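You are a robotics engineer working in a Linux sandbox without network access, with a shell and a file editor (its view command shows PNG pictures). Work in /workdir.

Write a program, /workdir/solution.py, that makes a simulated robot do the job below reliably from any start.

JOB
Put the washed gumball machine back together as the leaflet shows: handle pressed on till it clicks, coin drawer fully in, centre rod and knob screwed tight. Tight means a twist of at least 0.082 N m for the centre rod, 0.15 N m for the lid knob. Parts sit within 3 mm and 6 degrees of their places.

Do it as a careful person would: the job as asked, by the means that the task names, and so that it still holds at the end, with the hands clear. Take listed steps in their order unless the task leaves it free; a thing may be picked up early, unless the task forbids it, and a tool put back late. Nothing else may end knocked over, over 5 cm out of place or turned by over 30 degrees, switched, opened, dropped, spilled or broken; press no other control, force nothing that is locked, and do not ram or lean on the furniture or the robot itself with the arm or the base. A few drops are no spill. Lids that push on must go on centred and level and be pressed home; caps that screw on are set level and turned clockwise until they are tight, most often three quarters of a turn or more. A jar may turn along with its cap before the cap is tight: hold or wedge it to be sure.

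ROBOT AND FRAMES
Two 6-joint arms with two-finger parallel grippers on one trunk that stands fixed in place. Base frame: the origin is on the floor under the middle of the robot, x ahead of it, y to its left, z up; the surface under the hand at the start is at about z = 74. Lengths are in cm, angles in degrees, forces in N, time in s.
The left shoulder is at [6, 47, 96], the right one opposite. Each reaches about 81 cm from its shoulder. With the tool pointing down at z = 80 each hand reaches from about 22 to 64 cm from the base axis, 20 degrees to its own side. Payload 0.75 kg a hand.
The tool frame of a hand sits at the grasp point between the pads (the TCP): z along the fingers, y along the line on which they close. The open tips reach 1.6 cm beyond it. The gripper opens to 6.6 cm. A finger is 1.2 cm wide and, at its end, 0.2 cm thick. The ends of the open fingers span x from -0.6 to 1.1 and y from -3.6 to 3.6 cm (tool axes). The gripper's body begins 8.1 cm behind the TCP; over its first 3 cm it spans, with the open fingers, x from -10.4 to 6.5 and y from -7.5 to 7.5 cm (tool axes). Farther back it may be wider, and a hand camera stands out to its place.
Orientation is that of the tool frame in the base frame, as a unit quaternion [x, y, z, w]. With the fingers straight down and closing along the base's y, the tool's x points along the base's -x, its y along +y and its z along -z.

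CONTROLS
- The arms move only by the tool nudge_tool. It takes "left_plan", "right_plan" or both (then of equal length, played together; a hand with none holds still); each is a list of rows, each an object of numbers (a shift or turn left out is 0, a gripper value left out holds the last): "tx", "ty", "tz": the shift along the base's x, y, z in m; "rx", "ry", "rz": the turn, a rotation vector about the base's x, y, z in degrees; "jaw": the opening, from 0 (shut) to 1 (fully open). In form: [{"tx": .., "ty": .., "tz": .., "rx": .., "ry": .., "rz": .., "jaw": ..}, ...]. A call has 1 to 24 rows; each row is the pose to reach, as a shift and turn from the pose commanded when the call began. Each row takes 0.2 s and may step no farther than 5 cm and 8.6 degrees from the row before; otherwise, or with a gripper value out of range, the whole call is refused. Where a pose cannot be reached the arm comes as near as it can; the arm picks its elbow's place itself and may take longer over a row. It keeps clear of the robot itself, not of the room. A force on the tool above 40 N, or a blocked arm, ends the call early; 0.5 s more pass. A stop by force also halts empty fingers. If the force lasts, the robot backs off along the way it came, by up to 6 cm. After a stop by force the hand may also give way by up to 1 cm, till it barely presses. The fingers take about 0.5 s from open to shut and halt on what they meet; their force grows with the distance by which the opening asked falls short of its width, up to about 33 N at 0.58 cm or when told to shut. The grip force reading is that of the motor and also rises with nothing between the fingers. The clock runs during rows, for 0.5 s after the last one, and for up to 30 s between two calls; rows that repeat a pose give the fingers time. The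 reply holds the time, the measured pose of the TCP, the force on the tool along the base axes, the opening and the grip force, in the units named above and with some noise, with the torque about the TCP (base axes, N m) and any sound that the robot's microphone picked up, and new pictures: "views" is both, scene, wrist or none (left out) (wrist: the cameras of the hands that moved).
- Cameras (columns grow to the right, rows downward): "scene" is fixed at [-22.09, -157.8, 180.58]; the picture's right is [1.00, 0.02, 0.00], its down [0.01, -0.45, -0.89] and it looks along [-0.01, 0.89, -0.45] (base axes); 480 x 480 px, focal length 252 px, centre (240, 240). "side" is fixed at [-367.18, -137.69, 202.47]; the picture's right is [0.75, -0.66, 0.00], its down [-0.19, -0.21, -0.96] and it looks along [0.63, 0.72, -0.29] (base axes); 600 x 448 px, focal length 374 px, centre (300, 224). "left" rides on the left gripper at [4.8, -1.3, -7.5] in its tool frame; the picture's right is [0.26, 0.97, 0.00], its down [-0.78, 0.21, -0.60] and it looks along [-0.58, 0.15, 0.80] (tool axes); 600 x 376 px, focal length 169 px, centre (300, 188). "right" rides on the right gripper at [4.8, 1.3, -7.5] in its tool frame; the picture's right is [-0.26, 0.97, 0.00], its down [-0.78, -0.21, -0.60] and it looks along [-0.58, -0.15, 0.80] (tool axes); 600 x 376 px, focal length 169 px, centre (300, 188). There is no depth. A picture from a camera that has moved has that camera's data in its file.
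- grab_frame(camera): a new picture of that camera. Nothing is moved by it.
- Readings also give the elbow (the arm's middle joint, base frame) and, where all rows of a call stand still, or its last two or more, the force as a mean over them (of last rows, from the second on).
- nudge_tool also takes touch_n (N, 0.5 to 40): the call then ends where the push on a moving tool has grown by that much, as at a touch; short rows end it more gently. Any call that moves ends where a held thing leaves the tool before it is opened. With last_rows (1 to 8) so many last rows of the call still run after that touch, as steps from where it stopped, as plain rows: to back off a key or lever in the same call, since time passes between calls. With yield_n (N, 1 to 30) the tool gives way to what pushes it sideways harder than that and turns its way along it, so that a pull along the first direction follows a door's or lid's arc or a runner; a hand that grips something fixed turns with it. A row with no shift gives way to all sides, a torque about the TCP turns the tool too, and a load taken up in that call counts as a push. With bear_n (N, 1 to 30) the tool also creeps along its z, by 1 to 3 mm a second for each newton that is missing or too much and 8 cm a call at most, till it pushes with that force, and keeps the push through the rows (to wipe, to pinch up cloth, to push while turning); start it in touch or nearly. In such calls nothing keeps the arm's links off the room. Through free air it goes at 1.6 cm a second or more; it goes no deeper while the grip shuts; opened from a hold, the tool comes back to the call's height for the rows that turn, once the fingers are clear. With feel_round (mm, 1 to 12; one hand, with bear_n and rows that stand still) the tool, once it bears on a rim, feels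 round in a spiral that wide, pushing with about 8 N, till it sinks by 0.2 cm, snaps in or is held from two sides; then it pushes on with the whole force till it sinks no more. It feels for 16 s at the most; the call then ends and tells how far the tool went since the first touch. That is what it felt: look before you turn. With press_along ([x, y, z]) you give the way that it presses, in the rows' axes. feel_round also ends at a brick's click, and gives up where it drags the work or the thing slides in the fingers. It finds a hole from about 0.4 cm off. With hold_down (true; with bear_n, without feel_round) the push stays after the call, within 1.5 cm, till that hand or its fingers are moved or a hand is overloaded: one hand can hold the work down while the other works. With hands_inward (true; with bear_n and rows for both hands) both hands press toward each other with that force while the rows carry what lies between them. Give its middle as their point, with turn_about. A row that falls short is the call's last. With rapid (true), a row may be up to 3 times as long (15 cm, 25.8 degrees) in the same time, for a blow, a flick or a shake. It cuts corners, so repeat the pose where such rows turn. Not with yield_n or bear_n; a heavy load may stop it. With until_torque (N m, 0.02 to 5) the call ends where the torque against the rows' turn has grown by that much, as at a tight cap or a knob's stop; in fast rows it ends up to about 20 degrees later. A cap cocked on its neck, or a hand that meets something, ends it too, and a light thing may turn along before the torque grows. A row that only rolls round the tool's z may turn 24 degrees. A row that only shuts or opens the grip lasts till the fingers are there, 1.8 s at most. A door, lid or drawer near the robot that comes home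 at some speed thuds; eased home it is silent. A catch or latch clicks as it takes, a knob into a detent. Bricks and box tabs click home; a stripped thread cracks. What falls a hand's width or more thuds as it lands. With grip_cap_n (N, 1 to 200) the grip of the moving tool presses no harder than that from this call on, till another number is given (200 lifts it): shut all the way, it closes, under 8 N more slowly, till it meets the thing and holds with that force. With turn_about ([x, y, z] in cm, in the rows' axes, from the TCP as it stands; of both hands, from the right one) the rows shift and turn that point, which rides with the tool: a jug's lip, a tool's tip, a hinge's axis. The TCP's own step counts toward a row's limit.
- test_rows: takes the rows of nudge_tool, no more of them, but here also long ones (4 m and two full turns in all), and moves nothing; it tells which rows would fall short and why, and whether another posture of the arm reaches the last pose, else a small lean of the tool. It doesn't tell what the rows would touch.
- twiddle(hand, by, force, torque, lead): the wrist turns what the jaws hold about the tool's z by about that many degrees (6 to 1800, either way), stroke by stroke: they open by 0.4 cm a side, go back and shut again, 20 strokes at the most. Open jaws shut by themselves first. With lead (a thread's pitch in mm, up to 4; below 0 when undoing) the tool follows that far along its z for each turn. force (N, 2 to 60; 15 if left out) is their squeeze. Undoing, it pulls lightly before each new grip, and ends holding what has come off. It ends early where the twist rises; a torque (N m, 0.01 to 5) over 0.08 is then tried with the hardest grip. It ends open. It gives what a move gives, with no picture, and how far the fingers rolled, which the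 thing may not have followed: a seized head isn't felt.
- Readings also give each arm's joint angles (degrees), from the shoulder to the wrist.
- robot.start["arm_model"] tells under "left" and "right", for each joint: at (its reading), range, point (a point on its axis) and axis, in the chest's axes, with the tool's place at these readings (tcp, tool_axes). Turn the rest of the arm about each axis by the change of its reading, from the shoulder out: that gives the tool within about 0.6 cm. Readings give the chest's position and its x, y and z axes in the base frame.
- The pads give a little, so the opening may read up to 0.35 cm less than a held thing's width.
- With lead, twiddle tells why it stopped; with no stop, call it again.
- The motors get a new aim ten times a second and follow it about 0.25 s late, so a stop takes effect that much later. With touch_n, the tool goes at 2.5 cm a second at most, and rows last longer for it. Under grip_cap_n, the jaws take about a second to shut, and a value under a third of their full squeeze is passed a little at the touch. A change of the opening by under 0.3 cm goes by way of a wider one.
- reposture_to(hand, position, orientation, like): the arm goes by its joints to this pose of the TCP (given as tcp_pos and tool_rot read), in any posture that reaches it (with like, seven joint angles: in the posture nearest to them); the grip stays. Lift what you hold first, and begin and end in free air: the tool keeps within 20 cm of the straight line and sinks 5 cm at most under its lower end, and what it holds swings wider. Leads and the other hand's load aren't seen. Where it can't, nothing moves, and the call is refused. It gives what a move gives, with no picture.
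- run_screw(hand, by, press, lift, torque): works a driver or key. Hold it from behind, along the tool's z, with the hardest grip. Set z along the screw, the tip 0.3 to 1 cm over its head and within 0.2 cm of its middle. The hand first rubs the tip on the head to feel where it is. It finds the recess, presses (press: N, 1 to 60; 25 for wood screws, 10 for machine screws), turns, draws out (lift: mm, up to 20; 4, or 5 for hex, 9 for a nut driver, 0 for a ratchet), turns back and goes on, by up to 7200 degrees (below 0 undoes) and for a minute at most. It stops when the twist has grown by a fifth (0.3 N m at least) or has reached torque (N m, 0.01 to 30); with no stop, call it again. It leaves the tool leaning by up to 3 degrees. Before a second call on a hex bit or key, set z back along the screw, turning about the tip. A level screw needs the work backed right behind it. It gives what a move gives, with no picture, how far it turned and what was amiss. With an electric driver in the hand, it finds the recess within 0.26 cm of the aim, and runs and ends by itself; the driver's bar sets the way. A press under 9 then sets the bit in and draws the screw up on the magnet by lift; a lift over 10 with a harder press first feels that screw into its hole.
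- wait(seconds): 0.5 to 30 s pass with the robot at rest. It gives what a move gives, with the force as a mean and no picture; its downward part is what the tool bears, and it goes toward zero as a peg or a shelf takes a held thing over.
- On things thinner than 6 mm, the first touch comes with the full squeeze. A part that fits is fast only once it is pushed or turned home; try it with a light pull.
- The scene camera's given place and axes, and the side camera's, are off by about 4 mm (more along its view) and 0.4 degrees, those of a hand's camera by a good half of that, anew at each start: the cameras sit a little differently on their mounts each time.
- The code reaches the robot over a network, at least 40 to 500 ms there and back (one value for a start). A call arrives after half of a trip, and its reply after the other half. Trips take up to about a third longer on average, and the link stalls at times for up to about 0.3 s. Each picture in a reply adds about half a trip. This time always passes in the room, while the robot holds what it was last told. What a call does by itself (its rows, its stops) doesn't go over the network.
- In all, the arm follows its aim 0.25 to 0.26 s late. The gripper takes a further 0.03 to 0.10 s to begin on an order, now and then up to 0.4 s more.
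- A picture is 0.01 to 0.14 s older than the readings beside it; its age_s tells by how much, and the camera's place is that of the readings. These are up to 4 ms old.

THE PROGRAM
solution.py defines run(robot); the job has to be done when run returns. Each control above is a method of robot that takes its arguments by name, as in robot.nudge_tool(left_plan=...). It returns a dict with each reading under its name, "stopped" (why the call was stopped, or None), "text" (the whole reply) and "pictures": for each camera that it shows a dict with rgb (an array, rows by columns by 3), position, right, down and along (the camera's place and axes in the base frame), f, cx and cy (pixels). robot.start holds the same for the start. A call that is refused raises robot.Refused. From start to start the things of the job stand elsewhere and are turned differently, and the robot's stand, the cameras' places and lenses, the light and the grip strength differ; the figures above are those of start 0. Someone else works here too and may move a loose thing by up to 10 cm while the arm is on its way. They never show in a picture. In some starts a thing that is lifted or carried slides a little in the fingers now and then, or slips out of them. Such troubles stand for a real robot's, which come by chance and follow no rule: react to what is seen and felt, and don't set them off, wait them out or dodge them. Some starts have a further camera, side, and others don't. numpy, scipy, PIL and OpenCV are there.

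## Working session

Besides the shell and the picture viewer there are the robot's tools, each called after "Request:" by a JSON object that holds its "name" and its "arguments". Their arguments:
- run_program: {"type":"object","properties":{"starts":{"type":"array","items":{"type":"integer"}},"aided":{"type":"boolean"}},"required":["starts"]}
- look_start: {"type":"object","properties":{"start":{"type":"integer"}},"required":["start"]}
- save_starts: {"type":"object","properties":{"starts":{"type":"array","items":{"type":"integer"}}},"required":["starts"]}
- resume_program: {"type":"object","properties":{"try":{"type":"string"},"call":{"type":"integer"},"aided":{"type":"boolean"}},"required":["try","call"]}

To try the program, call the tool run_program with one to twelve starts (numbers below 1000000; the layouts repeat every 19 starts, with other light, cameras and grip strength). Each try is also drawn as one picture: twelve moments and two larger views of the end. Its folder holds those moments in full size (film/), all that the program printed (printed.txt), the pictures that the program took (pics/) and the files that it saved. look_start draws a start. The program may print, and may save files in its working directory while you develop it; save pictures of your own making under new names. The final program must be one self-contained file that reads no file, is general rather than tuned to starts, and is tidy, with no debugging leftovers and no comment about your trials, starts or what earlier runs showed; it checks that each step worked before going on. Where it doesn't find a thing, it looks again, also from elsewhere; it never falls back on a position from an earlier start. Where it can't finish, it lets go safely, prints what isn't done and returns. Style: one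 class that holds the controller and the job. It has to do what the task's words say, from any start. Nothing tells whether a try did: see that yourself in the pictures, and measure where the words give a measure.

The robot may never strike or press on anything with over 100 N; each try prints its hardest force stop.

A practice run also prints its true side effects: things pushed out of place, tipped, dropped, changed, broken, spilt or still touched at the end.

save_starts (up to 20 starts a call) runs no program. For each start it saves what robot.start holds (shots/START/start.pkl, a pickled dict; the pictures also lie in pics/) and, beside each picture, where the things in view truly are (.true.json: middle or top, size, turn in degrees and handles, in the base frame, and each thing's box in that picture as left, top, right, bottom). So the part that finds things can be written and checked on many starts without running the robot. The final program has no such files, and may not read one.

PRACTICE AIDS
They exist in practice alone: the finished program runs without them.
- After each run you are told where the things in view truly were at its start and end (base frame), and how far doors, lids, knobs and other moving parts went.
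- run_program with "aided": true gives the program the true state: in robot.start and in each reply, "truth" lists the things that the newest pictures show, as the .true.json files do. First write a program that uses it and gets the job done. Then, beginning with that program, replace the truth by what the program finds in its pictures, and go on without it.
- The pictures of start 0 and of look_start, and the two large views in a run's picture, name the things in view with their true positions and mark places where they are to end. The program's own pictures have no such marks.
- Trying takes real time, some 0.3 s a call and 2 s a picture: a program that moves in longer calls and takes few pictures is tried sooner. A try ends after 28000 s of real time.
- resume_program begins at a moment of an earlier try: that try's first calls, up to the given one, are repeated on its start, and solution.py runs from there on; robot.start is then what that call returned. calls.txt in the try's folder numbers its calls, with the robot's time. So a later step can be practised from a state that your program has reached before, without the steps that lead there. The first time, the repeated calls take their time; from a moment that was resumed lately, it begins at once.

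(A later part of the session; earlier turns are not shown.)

```bash
cd /workdir; python3 -c "
import json,glob,pickle
import numpy as np
names=None
for s in range(19):
    t=json.load(open(f'shots/{s}/pics/000_left.true.json'))['things']
    d=pickle.load(open(f'shots/{s}/start.pkl','rb'))
    print('---',s,d['left_tcp_pos'],d['right_tcp_pos'],d['chest position'],list(d['pictures']), [d['pictures'][c]['f'] for c in ('left','right')], d['pictures']['scene']['position'])
    for x in t: print('   %-22s'%x['name'],x['centre'],x['size'],x['yaw'],x['tilt'],x['foot_top_z'], {k:v for k,v in x.items() if k not in ('name','centre','size','yaw','tilt','foot_top_z','box')} or '')
"; python3 -c "
import numpy,scipy,cv2,PIL; print(numpy.__version__,scipy.__version__,cv2.__version__,PIL.__version__)"; python3 -c "import matplotlib" ; python3 -c "import torch"; python3 -c "import mujoco"; which gcc g++ cc
```

```text
--- 0 [32.51, 14.06, 102.25] [32.87, -13.3, 105.75] [0.0, 0.03, 96.0] ['scene', 'right', 'left', 'side'] [169.1, 169.1] [ -22.09 -157.8   180.58]
   gumball machine body   [43.9, -4.8, 78.5] [11.0, 11.8, 9.0] -8.0 0 [74.0, 83.0] 
   coin drawer            [36.2, -29.2, 75.3] [8.1, 4.8, 2.7] -167.0 0 [74.0, 76.7] 
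   gumball chute          [62.3, 0.1, 75.7] [5.0, 3.0, 3.4] 102.0 0 [74.0, 77.4] 
   coin plate             [45.8, -16.7, 74.8] [5.0, 4.8, 1.7] -74.0 0 [74.0, 75.7] 
   dispensing wheel       [36.5, 14.1, 75.0] [9.2, 9.2, 2.0] -152.0 0 [74.0, 76.0] 
   baffle plate           [61.0, -30.3, 74.7] [10.8, 9.2, 1.5] 98.0 0 [74.0, 75.5] 
   globe ring             [58.9, 29.9, 74.8] [11.0, 11.0, 1.6] 136.0 0 [74.0, 75.6] 
   gumball globe          [55.9, 14.1, 79.0] [12.8, 12.8, 10.0] 1.0 0 [74.0, 84.0] 
   globe lid              [37.7, 40.3, 75.1] [9.1, 9.1, 2.3] 162.0 0 [74.0, 76.3] 
   turning handle         [62.7, -18.0, 75.2] [3.8, 1.4, 2.4] 129.0 0 [74.0, 76.4] 
   centre rod             [47.3, -26.9, 81.9] [1.2, 1.4, 14.0] -68.0 0 [74.9, 88.9] 
   rod rest               [47.3, -26.9, 75.5] [6.0, 6.0, 3.0] -68.0 0 [74.0, 77.0] 
--- 1 [31.29, 16.68, 107.15] [28.0, -7.51, 105.42] [-0.01, -0.01, 95.97] ['scene', 'right', 'left', 'side'] [169.1, 169.1] [ 85.1  258.45 208.03]
   gumball machine body   [40.5, 5.6, 78.5] [11.0, 11.8, 9.0] -139.0 0 [74.0, 83.0] 
   coin drawer            [43.8, -11.2, 75.3] [8.1, 4.8, 2.7] -169.0 0 [74.0, 76.7] 
   gumball chute          [55.4, 6.7, 75.7] [5.0, 3.0, 3.4] 26.0 0 [74.0, 77.4] 
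   coin plate             [29.6, -19.0, 74.8] [5.0, 4.8, 1.7] 173.0 0 [74.0, 75.7] 
   dispensing wheel       [30.7, 28.6, 75.0] [9.2, 9.2, 2.0] 9.0 0 [74.0, 76.0] 
   baffle plate           [52.1, -28.1, 74.7] [10.8, 9.2, 1.5] 128.0 0 [74.0, 75.5] 
   globe ring             [59.6, 44.6, 74.8] [11.0, 11.0, 1.6] -105.0 0 [74.0, 75.6] 
   gumball globe          [60.3, 19.7, 79.0] [12.8, 12.8, 10.0] -74.0 0 [74.0, 84.0] 
   globe lid              [44.7, 28.4, 75.1] [9.1, 9.1, 2.3] -75.0 0 [74.0, 76.3] 
   turning handle         [36.1, -14.9, 75.2] [3.8, 1.4, 2.4] 62.0 0 [74.0, 76.4] 
   centre rod             [62.7, -7.6, 81.9] [1.2, 1.4, 14.0] -98.0 0 [74.9, 88.9] 
   lid knob               [35.2, -34.6, 74.9] [2.6, 2.6, 1.8] 117.0 0 [74.0, 75.8] 
--- 2 [32.68, 13.57, 100.9] [32.93, -13.06, 105.76] [0.0, -0.02, 96.02] ['scene', 'right', 'left', 'side'] [169.1, 169.1] [ 15.82 371.52 179.74]
   gumball machine body   [52.5, -7.6, 78.5] [11.0, 11.8, 9.0] 176.0 0 [74.0, 83.0] 
   coin drawer            [34.9, -23.4, 75.3] [8.1, 4.8, 2.7] -155.0 0 [74.0, 76.7] 
   gumball chute          [42.8, 4.5, 75.7] [5.0, 3.0, 3.4] 168.0 0 [74.0, 77.4] 
   coin plate             [51.6, -34.2, 74.8] [5.0, 4.8, 1.7] -101.0 0 [74.0, 75.7] 
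   dispensing wheel       [38.4, 18.4, 75.0] [9.2, 9.2, 2.0] -48.0 0 [74.0, 76.0] 
   baffle plate           [65.7, -37.3, 74.7] [10.8, 9.2, 1.5] -76.0 0 [74.0, 75.5] 
   globe ring             [70.0, 36.7, 74.8] [11.0, 11.0, 1.6] -174.0 0 [74.0, 75.6] 
   gumball globe          [57.0, 18.3, 79.0] [12.8, 12.8, 10.0] 69.0 0 [74.0, 84.0] 
   globe lid              [47.9, 40.5, 75.1] [9.1, 9.1, 2.3] 68.0 0 [74.0, 76.3] 
   turning handle         [44.8, 9.3, 75.2] [3.8, 1.4, 2.4] -10.0 0 [74.0, 76.4] 
   centre rod             [53.4, -20.3, 81.9] [1.2, 1.4, 14.0] -102.0 0 [74.9, 88.9] 
   lid knob               [37.5, -5.5, 74.9] [2.6, 2.6, 1.8] -42.0 0 [74.0, 75.8] 
   rod rest               [53.4, -20.3, 75.5] [6.0, 6.0, 3.0] -102.0 0 [74.0, 77.0] 
--- 3 [31.47, 16.37, 106.06] [34.45, -7.69, 98.45] [-0.0, -0.01, 95.99] ['scene', 'right', 'left', 'side'] [169.1, 169.1] [ -24.06 -149.72  199.86]
   gumball machine body   [58.3, -2.9, 78.5] [11.0, 11.8, 9.0] 112.0 0 [74.0, 83.0] 
   coin drawer            [28.8, -11.1, 75.3] [8.1, 4.8, 2.7] -115.0 0 [74.0, 76.7] 
   gumball chute          [45.0, 11.5, 75.7] [5.0, 3.0, 3.4] -28.0 0 [74.0, 77.4] 
   coin plate             [28.5, 6.0, 74.8] [5.0, 4.8, 1.7] 90.0 0 [74.0, 75.7] 
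   dispensing wheel       [33.1, 16.6, 75.0] [9.2, 9.2, 2.0] 86.0 0 [74.0, 76.0] 
   baffle plate           [49.2, -32.0, 74.7] [10.8, 9.2, 1.5] 53.0 0 [74.0, 75.5] 
   globe ring             [60.1, 39.3, 74.8] [11.0, 11.0, 1.6] 108.0 0 [74.0, 75.6] 
   gumball globe          [58.5, 16.1, 79.0] [12.8, 12.8, 10.0] 136.0 0 [74.0, 84.0] 
   globe lid              [35.2, 34.7, 75.1] [9.1, 9.1, 2.3] -46.0 0 [74.0, 76.3] 
   turning handle         [37.1, -13.6, 75.2] [3.8, 1.4, 2.4] -69.0 0 [74.0, 76.4] 
   centre rod             [47.2, -18.8, 81.9] [1.2, 1.4, 14.0] -100.0 0 [74.9, 88.9] 
   lid knob               [34.3, -26.8, 74.9] [2.6, 2.6, 1.8] -132.0 0 [74.0, 75.8] 
   rod rest               [47.2, -18.8, 75.5] [6.0, 6.0, 3.0] -100.0 0 [74.0, 77.0] 
--- 4 [38.33, 16.69, 98.55] [38.71, -15.89, 98.52] [0.0, 0.0, 96.01] ['scene', 'right', 'left', 'side'] [169.1, 169.1] [  -0.59 -142.66  173.82]
   gumball machine body   [27.2, 0.5, 78.5] [11.0, 11.8, 9.0] -161.0 0 [74.0, 83.0] 
   coin drawer            [33.1, 16.5, 75.3] [8.1, 4.8, 2.7] 70.0 0 [74.0, 76.7] 
   gumball chute          [44.2, 41.3, 75.7] [5.0, 3.0, 3.4] 118.0 0 [74.0, 77.4] 
   coin plate             [34.4, -26.1, 74.8] [5.0, 4.8, 1.7] 55.0 0 [74.0, 75.7] 
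   dispensing wheel       [38.9, 55.2, 75.0] [9.2, 9.2, 2.0] -83.0 0 [74.0, 76.0] 
   baffle plate           [52.8, -27.8, 74.7] [10.8, 9.2, 1.5] 163.0 0 [74.0, 75.5] 
   globe ring             [65.7, 36.8, 74.8] [11.0, 11.0, 1.6] -76.0 0 [74.0, 75.6] 
   gumball globe          [48.2, 23.5, 79.0] [12.8, 12.8, 10.0] 57.0 0 [74.0, 84.0] 
   globe lid              [30.5, 38.3, 75.1] [9.1, 9.1, 2.3] -163.0 0 [74.0, 76.3] 
   turning handle         [42.7, 2.9, 75.2] [3.8, 1.4, 2.4] 167.0 0 [74.0, 76.4] 
   centre rod             [40.3, -16.9, 81.9] [1.2, 1.4, 14.0] -69.0 0 [74.9, 88.9] 
   lid knob               [47.6, -16.9, 74.9] [2.6, 2.6, 1.8] -110.0 0 [74.0, 75.8] 
   rod rest               [40.3, -16.9, 75.5] [6.0, 6.0, 3.0] -69.0 0 [74.0, 77.0] 
   leaflet                [78.4, 6.1, 87.3] [42.0, 19.3, 26.5] -86.0 0 [74.0, 100.5] 
--- 5 [35.26, 3.1, 98.39] [35.34, -26.77, 109.58] [-0.01, 0.01, 96.0] ['scene', 'right', 'left', 'side'] [169.1, 169.1] [-63.78 359.45 138.9 ]
   gumball machine body   [45.8, -15.0, 78.5] [11.0, 11.8, 9.0] -55.0 0 [74.0, 83.0] 
   coin drawer            [40.5, -33.9, 75.3] [8.1, 4.8, 2.7] -99.0 0 [74.0, 76.7] 
   gumball chute          [60.3, 17.6, 75.7] [5.0, 3.0, 3.4] 134.0 0 [74.0, 77.4] 
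   coin plate             [33.2, -20.6, 74.8] [5.0, 4.8, 1.7] 99.0 0 [74.0, 75.7] 
   dispensing wheel       [42.2, 6.5, 75.0] [9.2, 9.2, 2.0] -4.0 0 [74.0, 76.0] 
   baffle plate           [69.2, -45.0, 74.7] [10.8, 9.2, 1.5] 177.0 0 [74.0, 75.5] 
   globe ring             [51.3, 34.2, 74.8] [11.0, 11.0, 1.6] 179.0 0 [74.0, 75.6] 
   gumball globe          [57.5, 5.9, 79.0] [12.8, 12.8, 10.0] 173.0 0 [74.0, 84.0] 
   globe lid              [36.5, 20.6, 75.1] [9.1, 9.1, 2.3] -120.0 0 [74.0, 76.3] 
   turning handle         [39.0, -43.3, 75.2] [3.8, 1.4, 2.4] -104.0 0 [74.0, 76.4] 
   centre rod             [66.4, -22.1, 81.9] [1.2, 1.4, 14.0] -74.0 0 [74.9, 88.9] 
   lid knob               [52.5, -48.3, 74.9] [2.6, 2.6, 1.8] 160.0 0 [74.0, 75.8] 
--- 6 [33.63, 11.11, 98.55] [30.39, -18.18, 109.08] [-0.01, 0.01, 96.01] ['scene', 'right', 'left', 'side'] [169.1, 169.1] [ 76.32 273.47 173.48]
   gumball machine body   [47.1, -11.0, 78.5] [11.0, 11.8, 9.0] -65.0 0 [74.0, 83.0] 
   coin drawer            [69.5, -30.7, 75.3] [8.1, 4.8, 2.7] -117.0 0 [74.0, 76.7] 
   gumball chute          [34.0, -12.7, 75.7] [5.0, 3.0, 3.4] -85.0 0 [74.0, 77.4] 
   coin plate             [60.4, -19.3, 74.8] [5.0, 4.8, 1.7] -10.0 0 [74.0, 75.7] 
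   dispensing wheel       [38.8, 7.0, 75.0] [9.2, 9.2, 2.0] -7.0 0 [74.0, 76.0] 
   baffle plate           [43.2, -42.2, 74.7] [10.8, 9.2, 1.5] 164.0 0 [74.0, 75.5] 
   globe ring             [55.4, 32.0, 74.8] [11.0, 11.0, 1.6] -165.0 0 [74.0, 75.6] 
   gumball globe          [61.3, 13.0, 79.0] [12.8, 12.8, 10.0] 155.0 0 [74.0, 84.0] 
   globe lid              [36.9, 26.1, 75.1] [9.1, 9.1, 2.3] -109.0 0 [74.0, 76.3] 
   turning handle         [46.7, -28.3, 75.2] [3.8, 1.4, 2.4] -150.0 0 [74.0, 76.4] 
   centre rod             [55.3, -28.4, 81.9] [1.2, 1.4, 14.0] -77.0 0 [74.9, 88.9] 
   lid knob               [38.0, -25.4, 74.9] [2.6, 2.6, 1.8] 124.0 0 [74.0, 75.8] 
   rod rest               [55.3, -28.4, 75.5] [6.0, 6.0, 3.0] -77.0 0 [74.0, 77.0] 
--- 7 [38.01, 17.43, 98.58] [30.77, -17.55, 111.22] [-0.0, -0.02, 95.99] ['scene', 'right', 'left', 'side'] [169.1, 169.1] [  34.36 -142.32  160.6 ]
   gumball machine body   [64.7, -9.7, 78.5] [11.0, 11.8, 9.0] 76.0 0 [74.0, 83.0] 
   coin drawer            [41.4, -18.8, 75.3] [8.1, 4.8, 2.7] -89.0 0 [74.0, 76.7] 
   gumball chute          [46.7, -4.0, 75.7] [5.0, 3.0, 3.4] 61.0 0 [74.0, 77.4] 
   coin plate             [38.2, 0.0, 74.8] [5.0, 4.8, 1.7] 108.0 0 [74.0, 75.7] 
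   dispensing wheel       [35.1, 15.4, 75.0] [9.2, 9.2, 2.0] -178.0 0 [74.0, 76.0] 
   baffle plate           [69.3, -38.7, 74.7] [10.8, 9.2, 1.5] 28.0 0 [74.0, 75.5] 
   globe ring             [61.9, 29.8, 74.8] [11.0, 11.0, 1.6] -124.0 0 [74.0, 75.6] 
   gumball globe          [57.3, 9.2, 79.0] [12.8, 12.8, 10.0] -166.0 0 [74.0, 84.0] 
   globe lid              [40.3, 31.4, 75.1] [9.1, 9.1, 2.3] -34.0 0 [74.0, 76.3] 
   turning handle         [33.7, -19.0, 75.2] [3.8, 1.4, 2.4] 156.0 0 [74.0, 76.4] 
   centre rod             [61.5, -22.5, 81.9] [1.2, 1.4, 14.0] -75.0 0 [74.9, 88.9] 
   lid knob               [53.6, -16.3, 74.9] [2.6, 2.6, 1.8] 85.0 0 [74.0, 75.8] 
--- 8 [28.41, 5.88, 106.73] [32.1, -15.02, 104.25] [0.01, -0.0, 96.0] ['scene', 'right', 'left', 'side'] [169.1, 169.1] [  16.75 -149.2   193.52]
   gumball machine body   [52.4, -10.8, 78.5] [11.0, 11.8, 9.0] -97.0 0 [74.0, 83.0] 
   coin drawer            [63.4, -29.6, 75.3] [8.1, 4.8, 2.7] -69.0 0 [74.0, 76.7] 
   gumball chute          [37.6, 11.0, 75.7] [5.0, 3.0, 3.4] -22.0 0 [74.0, 77.4] 
   coin plate             [38.3, -7.7, 74.8] [5.0, 4.8, 1.7] 154.0 0 [74.0, 75.7] 
   dispensing wheel       [52.5, 10.5, 75.0] [9.2, 9.2, 2.0] -81.0 0 [74.0, 76.0] 
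   baffle plate           [57.5, -42.8, 74.7] [10.8, 9.2, 1.5] 176.0 0 [74.0, 75.5] 
   globe ring             [59.5, 31.5, 74.8] [11.0, 11.0, 1.6] -114.0 0 [74.0, 75.6] 
   gumball globe          [74.1, 12.0, 79.0] [12.8, 12.8, 10.0] 180.0 0 [74.0, 84.0] 
   globe lid              [45.4, 23.0, 75.1] [9.1, 9.1, 2.3] -82.0 0 [74.0, 76.3] 
   turning handle         [52.2, -31.2, 75.2] [3.8, 1.4, 2.4] -173.0 0 [74.0, 76.4] 
   centre rod             [74.6, -20.3, 81.9] [1.2, 1.4, 14.0] -68.0 0 [74.9, 88.9] 
   lid knob               [40.8, -44.7, 74.9] [2.6, 2.6, 1.8] 115.0 0 [74.0, 75.8] 
--- 9 [35.32, 2.37, 98.46] [29.39, -19.73, 109.75] [-0.02, -0.01, 96.01] ['scene', 'right', 'left', 'side'] [169.1, 169.1] [ -65.5  -160.92  231.82]
   gumball machine body   [51.8, -14.8, 78.5] [11.0, 11.8, 9.0] 20.0 0 [74.0, 83.0] 
   coin drawer            [30.9, -14.7, 75.3] [8.1, 4.8, 2.7] 174.0 0 [74.0, 76.7] 
   gumball chute          [36.0, 2.1, 75.7] [5.0, 3.0, 3.4] -116.0 0 [74.0, 77.4] 
   coin plate             [39.4, -49.0, 74.8] [5.0, 4.8, 1.7] -129.0 0 [74.0, 75.7] 
   dispensing wheel       [29.0, 13.2, 75.0] [9.2, 9.2, 2.0] -31.0 0 [74.0, 76.0] 
   baffle plate           [27.5, -39.3, 74.7] [10.8, 9.2, 1.5] 106.0 0 [74.0, 75.5] 
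   globe ring             [57.0, 18.4, 74.8] [11.0, 11.0, 1.6] -18.0 0 [74.0, 75.6] 
   gumball globe          [58.8, 0.9, 79.0] [12.8, 12.8, 10.0] 92.0 0 [74.0, 84.0] 
   globe lid              [36.7, 27.5, 75.1] [9.1, 9.1, 2.3] -97.0 0 [74.0, 76.3] 
   turning handle         [27.3, -0.1, 75.2] [3.8, 1.4, 2.4] 73.0 0 [74.0, 76.4] 
   centre rod             [37.9, -22.3, 81.9] [1.2, 1.4, 14.0] -85.0 0 [74.9, 88.9] 
   lid knob               [51.4, -34.1, 74.9] [2.6, 2.6, 1.8] 64.0 0 [74.0, 75.8] 
   rod rest               [37.9, -22.3, 75.5] [6.0, 6.0, 3.0] -85.0 0 [74.0, 77.0] 
--- 10 [33.07, 12.72, 98.57] [32.45, -14.07, 101.41] [-0.01, -0.01, 95.98] ['scene', 'right', 'left', 'side'] [169.1, 169.1] [  10.1  -141.53  171.56]
   gumball machine body   [39.9, -12.9, 78.5] [11.0, 11.8, 9.0] -1.0 0 [74.0, 83.0] 
   coin drawer            [57.6, -1.3, 75.3] [8.1, 4.8, 2.7] 68.0 0 [74.0, 76.7] 
   gumball chute          [40.8, 26.2, 75.7] [5.0, 3.0, 3.4] 79.0 0 [74.0, 77.4] 
   coin plate             [37.2, -30.7, 74.8] [5.0, 4.8, 1.7] 47.0 0 [74.0, 75.7] 
   dispensing wheel       [30.4, 15.1, 75.0] [9.2, 9.2, 2.0] 22.0 0 [74.0, 76.0] 
   baffle plate           [52.7, -32.5, 74.7] [10.8, 9.2, 1.5] -36.0 0 [74.0, 75.5] 
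   globe ring             [64.5, 38.9, 74.8] [11.0, 11.0, 1.6] 112.0 0 [74.0, 75.6] 
   gumball globe          [54.1, 20.5, 79.0] [12.8, 12.8, 10.0] -44.0 0 [74.0, 84.0] 
   globe lid              [37.2, 40.0, 75.1] [9.1, 9.1, 2.3] -18.0 0 [74.0, 76.3] 
   turning handle         [26.8, 5.2, 75.2] [3.8, 1.4, 2.4] -157.0 0 [74.0, 76.4] 
   centre rod             [53.1, -20.1, 81.9] [1.2, 1.4, 14.0] -81.0 0 [74.9, 88.9] 
   rod rest               [53.1, -20.1, 75.5] [6.0, 6.0, 3.0] -81.0 0 [74.0, 77.0] 
--- 11 [33.69, 10.96, 105.09] [26.58, -11.63, 107.99] [-0.01, -0.02, 96.0] ['scene', 'right', 'left', 'side'] [169.1, 169.1] [ -19.94 -154.8   185.89]
   gumball machine body   [43.6, -10.3, 78.5] [11.0, 11.8, 9.0] -146.0 0 [74.0, 83.0] 
   coin drawer            [64.4, -5.8, 75.3] [8.1, 4.8, 2.7] 158.0 0 [74.0, 76.7] 
   gumball chute          [31.4, 8.8, 75.7] [5.0, 3.0, 3.4] 72.0 0 [74.0, 77.4] 
   coin plate             [36.2, -30.3, 74.8] [5.0, 4.8, 1.7] -11.0 0 [74.0, 75.7] 
   dispensing wheel       [48.2, 22.3, 75.0] [9.2, 9.2, 2.0] 91.0 0 [74.0, 76.0] 
   baffle plate           [51.6, -32.0, 74.7] [10.8, 9.2, 1.5] -150.0 0 [74.0, 75.5] 
   globe ring             [67.8, 43.6, 74.8] [11.0, 11.0, 1.6] 154.0 0 [74.0, 75.6] 
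   gumball globe          [63.6, 10.2, 79.0] [12.8, 12.8, 10.0] 24.0 0 [74.0, 84.0] 
   globe lid              [37.2, 39.4, 75.1] [9.1, 9.1, 2.3] 166.0 0 [74.0, 76.3] 
   turning handle         [37.8, 3.9, 75.2] [3.8, 1.4, 2.4] -99.0 0 [74.0, 76.4] 
   centre rod             [58.0, -19.2, 81.9] [1.2, 1.4, 14.0] -85.0 0 [74.9, 88.9] 
   lid knob               [70.0, -23.9, 74.9] [2.6, 2.6, 1.8] -84.0 0 [74.0, 75.8] 
--- 12 [35.41, 1.39, 100.84] [33.85, -24.58, 110.61] [-0.01, -0.01, 95.98] ['scene', 'right', 'left', 'side'] [169.1, 169.1] [ 79.01 246.77 199.57]
   gumball machine body   [63.7, -18.8, 78.5] [11.0, 11.8, 9.0] 71.0 0 [74.0, 83.0] 
   coin drawer            [49.2, -54.8, 75.3] [8.1, 4.8, 2.7] -15.0 0 [74.0, 76.7] 
   gumball chute          [45.8, -45.3, 75.7] [5.0, 3.0, 3.4] 13.0 0 [74.0, 77.4] 
   coin plate             [45.2, -33.4, 74.8] [5.0, 4.8, 1.7] 133.0 0 [74.0, 75.7] 
   dispensing wheel       [36.1, -1.0, 75.0] [9.2, 9.2, 2.0] -7.0 0 [74.0, 76.0] 
   globe ring             [58.7, 23.5, 74.8] [11.0, 11.0, 1.6] -169.0 0 [74.0, 75.6] 
   gumball globe          [57.3, 4.5, 79.0] [12.8, 12.8, 10.0] 20.0 0 [74.0, 84.0] 
   globe lid              [34.7, 16.3, 75.1] [9.1, 9.1, 2.3] 161.0 0 [74.0, 76.3] 
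   turning handle         [38.5, -34.3, 75.2] [3.8, 1.4, 2.4] -61.0 0 [74.0, 76.4] 
   centre rod             [59.3, -34.2, 81.9] [1.2, 1.4, 14.0] -69.0 0 [74.9, 88.9] 
   lid knob               [31.8, -55.4, 74.9] [2.6, 2.6, 1.8] -153.0 0 [74.0, 75.8] 
   rod rest               [59.3, -34.2, 75.5] [6.0, 6.0, 3.0] -69.0 0 [74.0, 77.0] 
--- 13 [34.81, 6.51, 98.47] [39.23, -41.13, 101.46] [0.0, 0.0, 96.0] ['scene', 'right', 'left', 'side'] [169.1, 169.1] [-196.48 -172.28  203.8 ]
   gumball machine body   [46.5, -11.4, 78.5] [11.0, 11.8, 9.0] -42.0 0 [74.0, 83.0] 
   coin drawer            [62.2, -24.7, 75.3] [8.1, 4.8, 2.7] 6.0 0 [74.0, 76.7] 
   gumball chute          [66.1, -8.8, 75.7] [5.0, 3.0, 3.4] -124.0 0 [74.0, 77.4] 
   coin plate             [37.8, -25.4, 74.8] [5.0, 4.8, 1.7] 96.0 0 [74.0, 75.7] 
   dispensing wheel       [42.1, 6.1, 75.0] [9.2, 9.2, 2.0] 112.0 0 [74.0, 76.0] 
   baffle plate           [73.5, -50.7, 74.7] [10.8, 9.2, 1.5] 134.0 0 [74.0, 75.5] 
   globe ring             [63.8, 19.6, 74.8] [11.0, 11.0, 1.6] 156.0 0 [74.0, 75.6] 
   gumball globe          [63.0, 3.0, 79.0] [12.8, 12.8, 10.0] -90.0 0 [74.0, 84.0] 
   globe lid              [47.8, 23.6, 75.1] [9.1, 9.1, 2.3] 36.0 0 [74.0, 76.3] 
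   turning handle         [38.9, -46.4, 75.2] [3.8, 1.4, 2.4] 29.0 0 [74.0, 76.4] 
   centre rod             [53.7, -40.7, 81.9] [1.2, 1.4, 14.0] -88.0 0 [74.9, 88.9] 
   lid knob               [63.6, -33.8, 74.9] [2.6, 2.6, 1.8] 118.0 0 [74.0, 75.8] 
   rod rest               [53.7, -40.7, 75.5] [6.0, 6.0, 3.0] -88.0 0 [74.0, 77.0] 
--- 14 [32.82, 13.38, 105.17] [36.95, -19.46, 101.77] [-0.01, 0.01, 96.01] ['scene', 'right', 'left', 'side'] [169.1, 169.1] [ 91.09 266.48 181.67]
   gumball machine body   [42.5, -9.7, 78.5] [11.0, 11.8, 9.0] 106.0 0 [74.0, 83.0] 
   gumball chute          [32.0, 11.4, 75.7] [5.0, 3.0, 3.4] -22.0 0 [74.0, 77.4] 
   coin plate             [50.3, -26.5, 74.8] [5.0, 4.8, 1.7] -160.0 0 [74.0, 75.7] 
   dispensing wheel       [50.0, 19.3, 75.0] [9.2, 9.2, 2.0] 120.0 0 [74.0, 76.0] 
   baffle plate           [37.5, -33.3, 74.7] [10.8, 9.2, 1.5] -61.0 0 [74.0, 75.5] 
   globe ring             [68.6, 44.0, 74.8] [11.0, 11.0, 1.6] -102.0 0 [74.0, 75.6] 
   gumball globe          [68.1, 16.6, 79.0] [12.8, 12.8, 10.0] -152.0 0 [74.0, 84.0] 
   globe lid              [41.6, 39.9, 75.1] [9.1, 9.1, 2.3] -49.0 0 [74.0, 76.3] 
   turning handle         [55.6, -18.2, 75.2] [3.8, 1.4, 2.4] -178.0 0 [74.0, 76.4] 
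   centre rod             [64.8, -18.2, 81.9] [1.2, 1.4, 14.0] -89.0 0 [74.9, 88.9] 
   lid knob               [30.8, -13.9, 74.9] [2.6, 2.6, 1.8] -38.0 0 [74.0, 75.8] 
   rod rest               [64.8, -18.2, 75.5] [6.0, 6.0, 3.0] -89.0 0 [74.0, 77.0] 
--- 15 [34.96, 5.54, 98.49] [40.06, -35.23, 109.71] [0.0, -0.0, 96.0] ['scene', 'right', 'left', 'side'] [169.1, 169.1] [ 85.45 246.28 203.98]
   gumball machine body   [52.9, -18.4, 78.5] [11.0, 11.8, 9.0] -155.0 0 [74.0, 83.0] 
   coin drawer            [30.1, -13.0, 75.3] [8.1, 4.8, 2.7] -170.0 0 [74.0, 76.7] 
   gumball chute          [32.3, -2.3, 75.7] [5.0, 3.0, 3.4] -51.0 0 [74.0, 77.4] 
   coin plate             [38.7, -31.1, 74.8] [5.0, 4.8, 1.7] 74.0 0 [74.0, 75.7] 
   dispensing wheel       [44.1, 16.6, 75.0] [9.2, 9.2, 2.0] -127.0 0 [74.0, 76.0] 
   baffle plate           [53.5, -45.5, 74.7] [10.8, 9.2, 1.5] -38.0 0 [74.0, 75.5] 
   globe ring             [60.3, 18.7, 74.8] [11.0, 11.0, 1.6] -107.0 0 [74.0, 75.6] 
   gumball globe          [51.4, -1.0, 79.0] [12.8, 12.8, 10.0] 96.0 0 [74.0, 84.0] 
   globe lid              [33.5, 30.7, 75.1] [9.1, 9.1, 2.3] -164.0 0 [74.0, 76.3] 
   turning handle         [32.2, -25.5, 75.2] [3.8, 1.4, 2.4] 93.0 0 [74.0, 76.4] 
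   centre rod             [56.2, -31.0, 81.9] [1.2, 1.4, 14.0] -88.0 0 [74.9, 88.9] 
   lid knob               [34.5, -20.6, 74.9] [2.6, 2.6, 1.8] -96.0 0 [74.0, 75.8] 
   rod rest               [56.2, -31.0, 75.5] [6.0, 6.0, 3.0] -88.0 0 [74.0, 77.0] 
--- 16 [34.3, 24.08, 109.88] [27.9, -7.75, 104.8] [0.01, -0.02, 96.0] ['scene', 'right', 'left', 'side'] [169.1, 169.1] [-84.52 382.83 225.32]
   gumball machine body   [33.0, 9.8, 78.5] [11.0, 11.8, 9.0] -84.0 0 [74.0, 83.0] 
   coin drawer            [30.4, -12.0, 75.3] [8.1, 4.8, 2.7] 14.0 0 [74.0, 76.7] 
   gumball chute          [39.8, -2.9, 75.7] [5.0, 3.0, 3.4] -123.0 0 [74.0, 77.4] 
   coin plate             [43.8, -17.2, 74.8] [5.0, 4.8, 1.7] 163.0 0 [74.0, 75.7] 
   dispensing wheel       [49.7, 10.9, 75.0] [9.2, 9.2, 2.0] -177.0 0 [74.0, 76.0] 
   baffle plate           [48.9, -38.3, 74.7] [10.8, 9.2, 1.5] -88.0 0 [74.0, 75.5] 
   globe ring             [51.0, 40.5, 74.8] [11.0, 11.0, 1.6] -109.0 0 [74.0, 75.6] 
   gumball globe          [64.4, 9.8, 79.0] [12.8, 12.8, 10.0] -171.0 0 [74.0, 84.0] 
   globe lid              [49.8, 26.4, 75.1] [9.1, 9.1, 2.3] 174.0 0 [74.0, 76.3] 
   turning handle         [39.0, -10.5, 75.2] [3.8, 1.4, 2.4] 52.0 0 [74.0, 76.4] 
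   centre rod             [43.3, -25.8, 81.9] [1.2, 1.4, 14.0] -95.0 0 [74.9, 88.9] 
   lid knob               [35.8, -33.3, 74.9] [2.6, 2.6, 1.8] 73.0 0 [74.0, 75.8] 
   rod rest               [43.3, -25.8, 75.5] [6.0, 6.0, 3.0] -95.0 0 [74.0, 77.0] 
--- 17 [28.49, 5.39, 105.21] [33.98, -24.27, 109.54] [-0.02, 0.0, 96.0] ['scene', 'right', 'left', 'side'] [169.1, 169.1] [ -6.47 342.43 138.13]
   gumball machine body   [67.2, -11.8, 78.5] [11.0, 11.8, 9.0] 47.0 0 [74.0, 83.0] 
   coin drawer            [61.9, -47.8, 75.3] [8.1, 4.8, 2.7] 180.0 0 [74.0, 76.7] 
   gumball chute          [52.5, -19.6, 75.7] [5.0, 3.0, 3.4] 118.0 0 [74.0, 77.4] 
   coin plate             [34.3, -26.5, 74.8] [5.0, 4.8, 1.7] -156.0 0 [74.0, 75.7] 
   dispensing wheel       [46.8, 5.7, 75.0] [9.2, 9.2, 2.0] 75.0 0 [74.0, 76.0] 
   baffle plate           [48.0, -34.2, 74.7] [10.8, 9.2, 1.5] 24.0 0 [74.0, 75.5] 
   globe ring             [54.1, 28.2, 74.8] [11.0, 11.0, 1.6] 111.0 0 [74.0, 75.6] 
   gumball globe          [61.9, 8.9, 79.0] [12.8, 12.8, 10.0] -103.0 0 [74.0, 84.0] 
   globe lid              [35.8, 22.0, 75.1] [9.1, 9.1, 2.3] -46.0 0 [74.0, 76.3] 
   turning handle         [45.9, -18.3, 75.2] [3.8, 1.4, 2.4] 36.0 0 [74.0, 76.4] 
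   centre rod             [61.2, -35.0, 81.9] [1.2, 1.4, 14.0] -72.0 0 [74.9, 88.9] 
   lid knob               [32.9, -4.6, 74.9] [2.6, 2.6, 1.8] 26.0 0 [74.0, 75.8] 
   rod rest               [61.2, -35.0, 75.5] [6.0, 6.0, 3.0] -72.0 0 [74.0, 77.0] 
--- 18 [33.66, 11.05, 98.56] [36.16, -21.03, 101.39] [0.0, -0.01, 96.0] ['scene', 'right', 'left', 'side'] [169.1, 169.1] [ 33.46 316.91 179.21]
   gumball machine body   [63.0, -9.7, 78.5] [11.0, 11.8, 9.0] 97.0 0 [74.0, 83.0] 
   coin drawer            [49.4, -14.4, 75.3] [8.1, 4.8, 2.7] -62.0 0 [74.0, 76.7] 
   gumball chute          [65.8, 35.5, 75.7] [5.0, 3.0, 3.4] 163.0 0 [74.0, 77.4] 
   coin plate             [40.8, -18.8, 74.8] [5.0, 4.8, 1.7] -93.0 0 [74.0, 75.7] 
   dispensing wheel       [39.3, 12.2, 75.0] [9.2, 9.2, 2.0] -115.0 0 [74.0, 76.0] 
   baffle plate           [61.5, -40.8, 74.7] [10.8, 9.2, 1.5] -27.0 0 [74.0, 75.5] 
   globe ring             [50.6, 37.8, 74.8] [11.0, 11.0, 1.6] -37.0 0 [74.0, 75.6] 
   gumball globe          [60.3, 12.3, 79.0] [12.8, 12.8, 10.0] -17.0 0 [74.0, 84.0] 
   globe lid              [34.3, 32.3, 75.1] [9.1, 9.1, 2.3] -179.0 0 [74.0, 76.3] 
   turning handle         [37.0, -36.6, 75.2] [3.8, 1.4, 2.4] 102.0 0 [74.0, 76.4] 
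   centre rod             [52.8, -26.8, 81.9] [1.2, 1.4, 14.0] -114.0 0 [74.9, 88.9] 
   lid knob               [47.1, 0.6, 74.9] [2.6, 2.6, 1.8] 131.0 0 [74.0, 75.8] 
   rod rest               [52.8, -26.8, 75.5] [6.0, 6.0, 3.0] -114.0 0 [74.0, 77.0] 
2.3.5 1.16.1 4.12.0 12.3.0Traceback (most recent call last):
  File "<string>", line 1, in <module>
    import matplotlib
ModuleNotFoundError: No module named 'matplotlib'
Traceback (most recent call last):
  File "<string>", line 1, in <module>
    import torch
ModuleNotFoundError: No module named 'torch'
which: no gcc in (/usr/local/sbin:/usr/local/bin:/usr/sbin:/usr/bin:/sbin:/bin)
which: no g++ in (/usr/local/sbin:/usr/local/bin:/usr/sbin:/usr/bin:/sbin:/bin)
which: no cc in (/usr/local/sbin:/usr/local/bin:/usr/sbin:/usr/bin:/sbin:/bin)
```

Request:
{"name": "look_start", "arguments": {"start": 4}}

```text
time_s: 0.0
left_tcp_pos: [38.33, 16.69, 98.55]
left_tool_rot: [0.001, 1.0, 0.005, -0.004]
left_contact_force: [0.0, 0.3, 0.3]
left_moment: [0.02, -0.04, -0.01]
left_finger_gap: 6.62
left_grasp_force: 0.0
left_joint angles: [43.2, 17.9, 0.0, 80.2, 0.0, 82.8, 43.1]
left_elbow: [16.73, 36.72, 122.59]
right_tcp_pos: [38.71, -15.89, 98.52]
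right_tool_rot: [-0.001, 1.0, -0.004, -0.004]
right_contact_force: [-0.8, 0.5, -0.6]
right_moment: [0.0, -0.04, -0.01]
right_finger_gap: 6.61
right_grasp_force: 0.1
right_joint angles: [43.6, 19.6, 0.0, 77.7, 0.0, 83.5, 43.4]
right_elbow: [17.47, -35.93, 122.35]
chest position: [0.0, 0.0, 96.01]
chest axes: [[1.0, -0.0002, 0.0], [0.0002, 1.0, 0.0], [0.0, 0.0, 1.0]]
pictures: runs/002_start4/pics/000_scene.png, runs/002_start4/pics/000_right.png, runs/002_start4/pics/000_left.png, runs/002_start4/pics/000_side.png
```

```bash
cd /workdir; python3 -c "
from PIL import Image
for s in (0,4):
  for c in ('left','right'):
    im=Image.open(f'shots/{s}/pics/000_{c}.png').rotate(180).resize((1500,940),Image.LANCZOS); im.save(f'/tmp/v_{s}_{c}.png')
"
```

```text
(no output)
```

View /tmp/v_0_left.png

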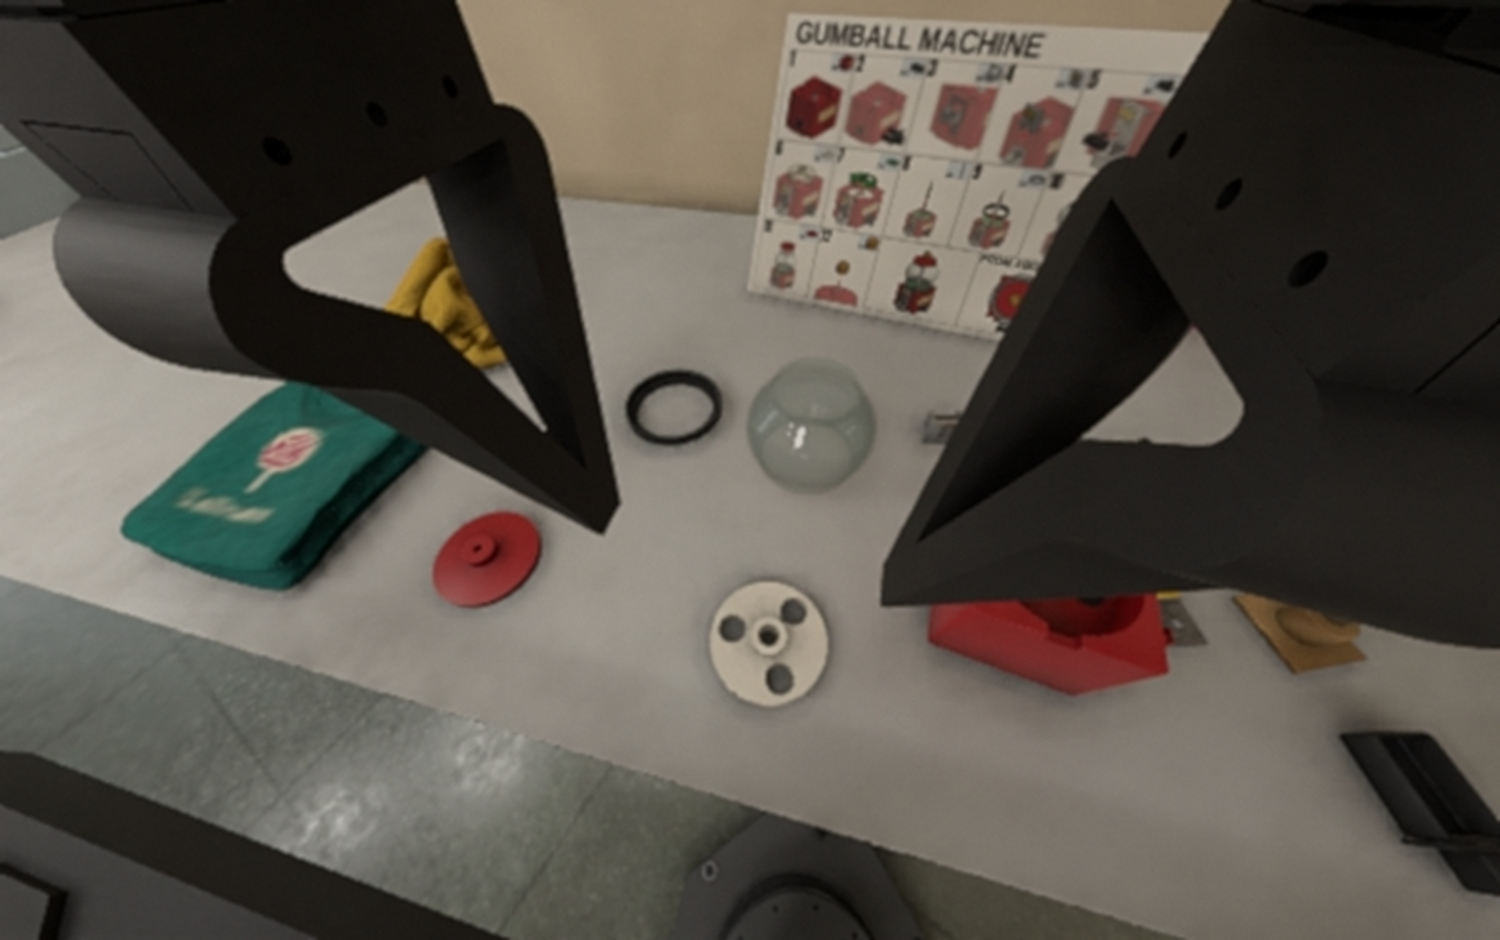

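View /tmp/v_4_right.png

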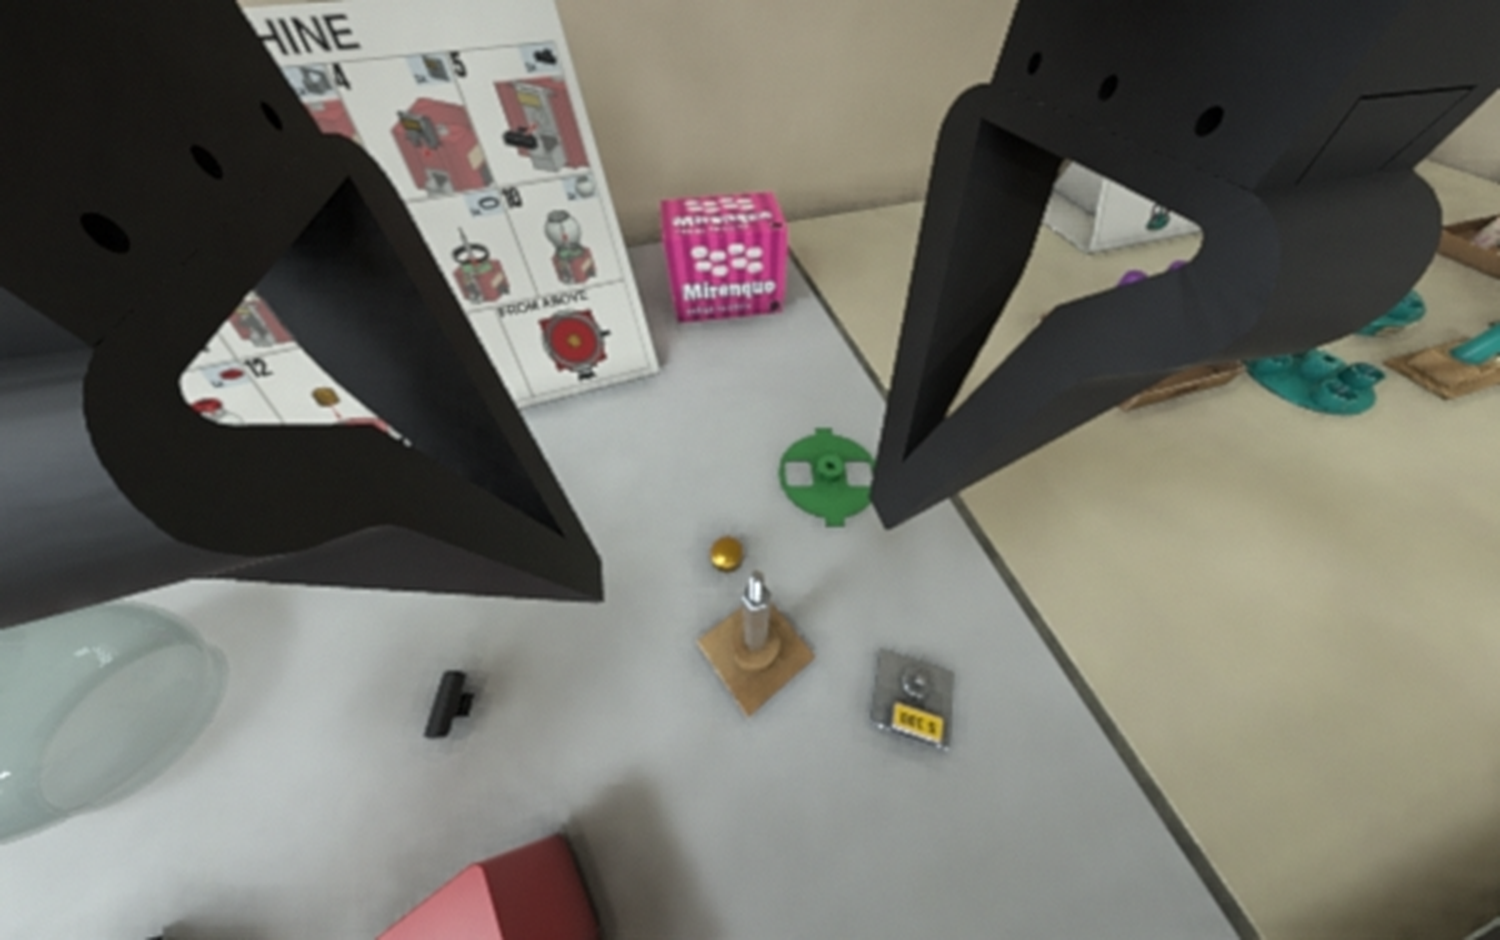

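```bash
cd /workdir; mkdir -p dev; cat > dev/base0.py <<'EOF'
import numpy as np, json, pickle
from scipy.spatial.transform import Rotation as Rot

DOWN = np.diag([-1., 1., -1.])
def rz(a): return Rot.from_euler('z', a, degrees=True).as_matrix()
def ry(a): return Rot.from_euler('y', a, degrees=True).as_matrix()
def rx(a): return Rot.from_euler('x', a, degrees=True).as_matrix()
CAM = {'left': np.array([4.8,-1.3,-7.5]), 'right': np.array([4.8,1.3,-7.5])}
ALONG = {'left': np.array([-0.58,0.15,0.80]), 'right': np.array([-0.58,-0.15,0.80])}

class B:
    def __init__(s, robot):
        s.r = robot; s.last = robot.start; s.log=[]
    def pos(s,h): return np.array(s.last[h+'_tcp_pos'],float)
    def rot(s,h): return Rot.from_quat(s.last[h+'_tool_rot']).as_matrix()
    def move(s,h,p=None,R=None,jaw=None,views=None,step=4.5,**kw):
        p0,R0=s.pos(h),s.rot(h)
        d=np.zeros(3) if p is None else np.array(p,float)-p0
        w=np.zeros(3) if R is None else Rot.from_matrix(R@R0.T).as_rotvec(degrees=True)
        n=int(max(1,np.ceil(np.linalg.norm(d)/step),np.ceil(np.linalg.norm(w)/8.)))
        calls=int(np.ceil(n/24)); n=int(np.ceil(n/calls))
        for c in range(calls):
            rows=[]
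            for i in range(1,n+1):
                f=i/n/calls
                row=dict(tx=d[0]*f/100,ty=d[1]*f/100,tz=d[2]*f/100,rx=w[0]*f,ry=w[1]*f,rz=w[2]*f)
                if jaw is not None: row['jaw']=jaw
                rows.append({k:float(v) for k,v in row.items()})
            a={h+'_plan':rows}
            if views and c==calls-1: a['views']=views
            s.last=s.r.nudge_tool(**a,**kw)
        return s.last
    def snap(s,h,tag):
        r=s.r.grab_frame(camera=h)
        p=r['pictures'][h]
        s.log.append((tag,h,p,r.get('truth'),{k:v for k,v in s.last.items() if k!='pictures'}))
        return r
    def save(s):
        pickle.dump(s.log,open('log.pkl','wb'))
EOF
cat dev/base0.py > solution.py; cat >> solution.py <<'EOF'

def run(robot):
    b=B(robot)
    print(robot.start.keys())
    print(robot.start['truth'])
    h='right'
    b.move('left',[35,35,105],DOWN)
    for i,(p,t) in enumerate([((52,-8,100),-25),((60,-4,99),-25),((66,6,98),-25),((66,-4,98),-25),((66,-14,98),-25),((64,6,90),-25),((64,-4,90),-25),((64,-14,90),-25)]):
        r=b.move(h,p,ry(t)@DOWN)
        print(r['text'])
        r=b.snap(h,'leaf%d'%i)
        print(r['text'], r.keys())
    print(r['truth'])
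    b.save()
EOF
```

```text
(no output)
```

Request:
{"name": "run_program", "arguments": {"starts": [4], "aided": true}}

```text
start 4: the program ran to its end; ended at 11 s after 17 calls; force stops 0; side effects: none; picture: runs/003_start4/film.png
truly, at the start (base frame, cm): gumball machine body middle [27.2, 0.5, 78.5], turned -161.0 degrees; coin drawer middle [33.1, 16.5, 75.3], turned 70.0 degrees; gumball chute middle [44.2, 41.3, 75.7], turned 118.0 degrees; coin plate middle [34.4, -26.1, 74.8], turned 55.0 degrees; dispensing wheel middle [38.9, 55.2, 75.0], turned -83.0 degrees; baffle plate middle [52.8, -27.8, 74.7], turned 163.0 degrees; globe ring middle [65.7, 36.8, 74.8], turned -76.0 degrees; gumball globe middle [48.2, 23.5, 79.0], turned 57.0 degrees; globe lid middle [30.5, 38.3, 75.1], turned -163.0 degrees; turning handle middle [42.7, 2.9, 75.2], turned 167.0 degrees; centre rod middle [40.3, -16.9, 81.9], turned -69.0 degrees; lid knob middle [47.6, -16.9, 74.9], turned -110.0 degrees; rod rest middle [40.3, -16.9, 75.5], turned -69.0 degrees; leaflet middle [78.4, 6.1, 87.3], turned -86.0 degrees
truly, at the end (base frame, cm): gumball machine body middle [27.2, 0.5, 78.5], turned -161.0 degrees; coin drawer middle [33.1, 16.5, 75.3], turned 70.0 degrees; gumball chute middle [44.2, 41.3, 75.7], turned 118.0 degrees; coin plate middle [34.4, -26.1, 74.8], turned 55.0 degrees; dispensing wheel middle [38.9, 55.2, 75.0], turned -83.0 degrees; baffle plate middle [52.8, -27.8, 74.7], turned 163.0 degrees; globe ring middle [65.7, 36.8, 74.8], turned -76.0 degrees; gumball globe middle [48.2, 23.5, 79.0], turned 57.0 degrees; globe lid middle [30.5, 38.3, 75.1], turned -163.0 degrees; turning handle middle [42.7, 2.9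, 75.2], turned 167.0 degrees; centre rod middle [40.3, -16.9, 81.9], turned -69.0 degrees; lid knob middle [47.6, -16.9, 74.9], turned -110.0 degrees; gumball refill box middle [82.0, -26.0, 79.0], turned -98.0 degrees; leaflet middle [78.4, 6.1, 87.3], turned -86.0 degrees; rod rest middle [40.3, -16.9, 75.5], turned -69.0 degrees
2, 0.977, 0.001, 0.214]
right_contact_force: [-15.6, -10.3, -0.3]
right_moment: [-0.26, 0.29, -0.12]
right_finger_gap: 6.61
right_grasp_force: 0.1
right_joint angles: [33.5, 64.7, 0.0, 17.3, -13.6, 77.3, 34.3]
right_elbow: [30.7, -30.87, 103.31]
right joints allow a turn about the tool's z of: [10.0, 0.0]
chest position: [0.0, 0.0, 96.01]
chest axes: [[1.0, 0.0, 0.0], [0.0, 1.0, 0.0], [0.0, 0.0, 1.0]]
taken dict_keys(['stopped', 'text', 'taken', 'truth', 'pictures'])
[{'name': 'gumball machine body', 'centre': [27.2, 0.5, 78.5], 'size': [11.0, 11.8, 9.0], 'yaw': -161.0, 'tilt': 0, 'foot_top_z': [74.0, 83.0]}, {'name': 'coin drawer', 'centre': [33.1, 16.5, 75.3], 'size': [8.1, 4.8, 2.7], 'yaw': 70.0, 'tilt': 0, 'foot_top_z': [74.0, 76.7]}, {'name': 'gumball chute', 'centre': [44.2, 41.3, 75.7], 'size': [5.0, 3.0, 3.4], 'yaw': 118.0, 'tilt': 0, 'foot_top_z': [74.0, 77.4]}, {'name': 'coin plate', 'centre': [34.4, -26.1, 74.8], 'size': [5.0, 4.8, 1.7], 'yaw': 55.0, 'tilt': 0, 'foot_top_z': [74.0, 75.7]}, {'name': 'dispensing wheel', 'centre': [38.9, 55.2, 75.0], 'size': [9.2, 9.2, 2.0], 'yaw': -83.0, 'tilt': 0, 'foot_top_z': [74.0, 76.0]}, {'name': 'baffle plate', 'centre': [52.8, -27.8, 74.7], 'size': [10.8, 9.2, 1.5], 'yaw': 163.0, 'tilt': 0, 'foot_top_z': [74.0, 75.5]}, {'name': 'globe ring', 'centre': [65.7, 36.8, 74.8], 'size': [11.0, 11.0, 1.6], 'yaw': -76.0, 'tilt': 0, 'foot_top_z': [74.0, 75.6]}, {'name': 'gumball globe', 'centre': [48.2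, 23.5, 79.0], 'size': [12.8, 12.8, 10.0], 'yaw': 57.0, 'tilt': 0, 'foot_top_z': [74.0, 84.0]}, {'name': 'globe lid', 'centre': [30.5, 38.3, 75.1], 'size': [9.1, 9.1, 2.3], 'yaw': -163.0, 'tilt': 0, 'foot_top_z': [74.0, 76.3]}, {'name': 'turning handle', 'centre': [42.7, 2.9, 75.2], 'size': [3.8, 1.4, 2.4], 'yaw': 167.0, 'tilt': 0, 'foot_top_z': [74.0, 76.4]}, {'name': 'centre rod', 'centre': [40.3, -16.9, 81.9], 'size': [1.2, 1.4, 14.0], 'yaw': -69.0, 'tilt': 0, 'foot_top_z': [74.9, 88.9]}, {'name': 'lid knob', 'centre': [47.6, -16.9, 74.9], 'size': [2.6, 2.6, 1.8], 'yaw': -110.0, 'tilt': 0, 'foot_top_z': [74.0, 75.8]}, {'name': 'gumball refill box', 'centre': [82.0, -26.0, 79.0], 'size': [13.0, 9.0, 10.0], 'yaw': -98.0, 'tilt': 0, 'foot_top_z': [74.0, 84.0]}, {'name': 'leaflet', 'centre': [78.4, 6.1, 87.3], 'size': [42.0, 19.3, 26.5], 'yaw': -86.0, 'tilt': 0, 'foot_top_z': [74.0, 100.5]}, {'name': 'rod rest', 'centre': [40.3, -16.9, 75.5], 'size': [6.0, 6.0, 3.0], 'yaw': -69.0, 'tilt': 0, 'foot_top_z': [74.0, 77.0]}]
```

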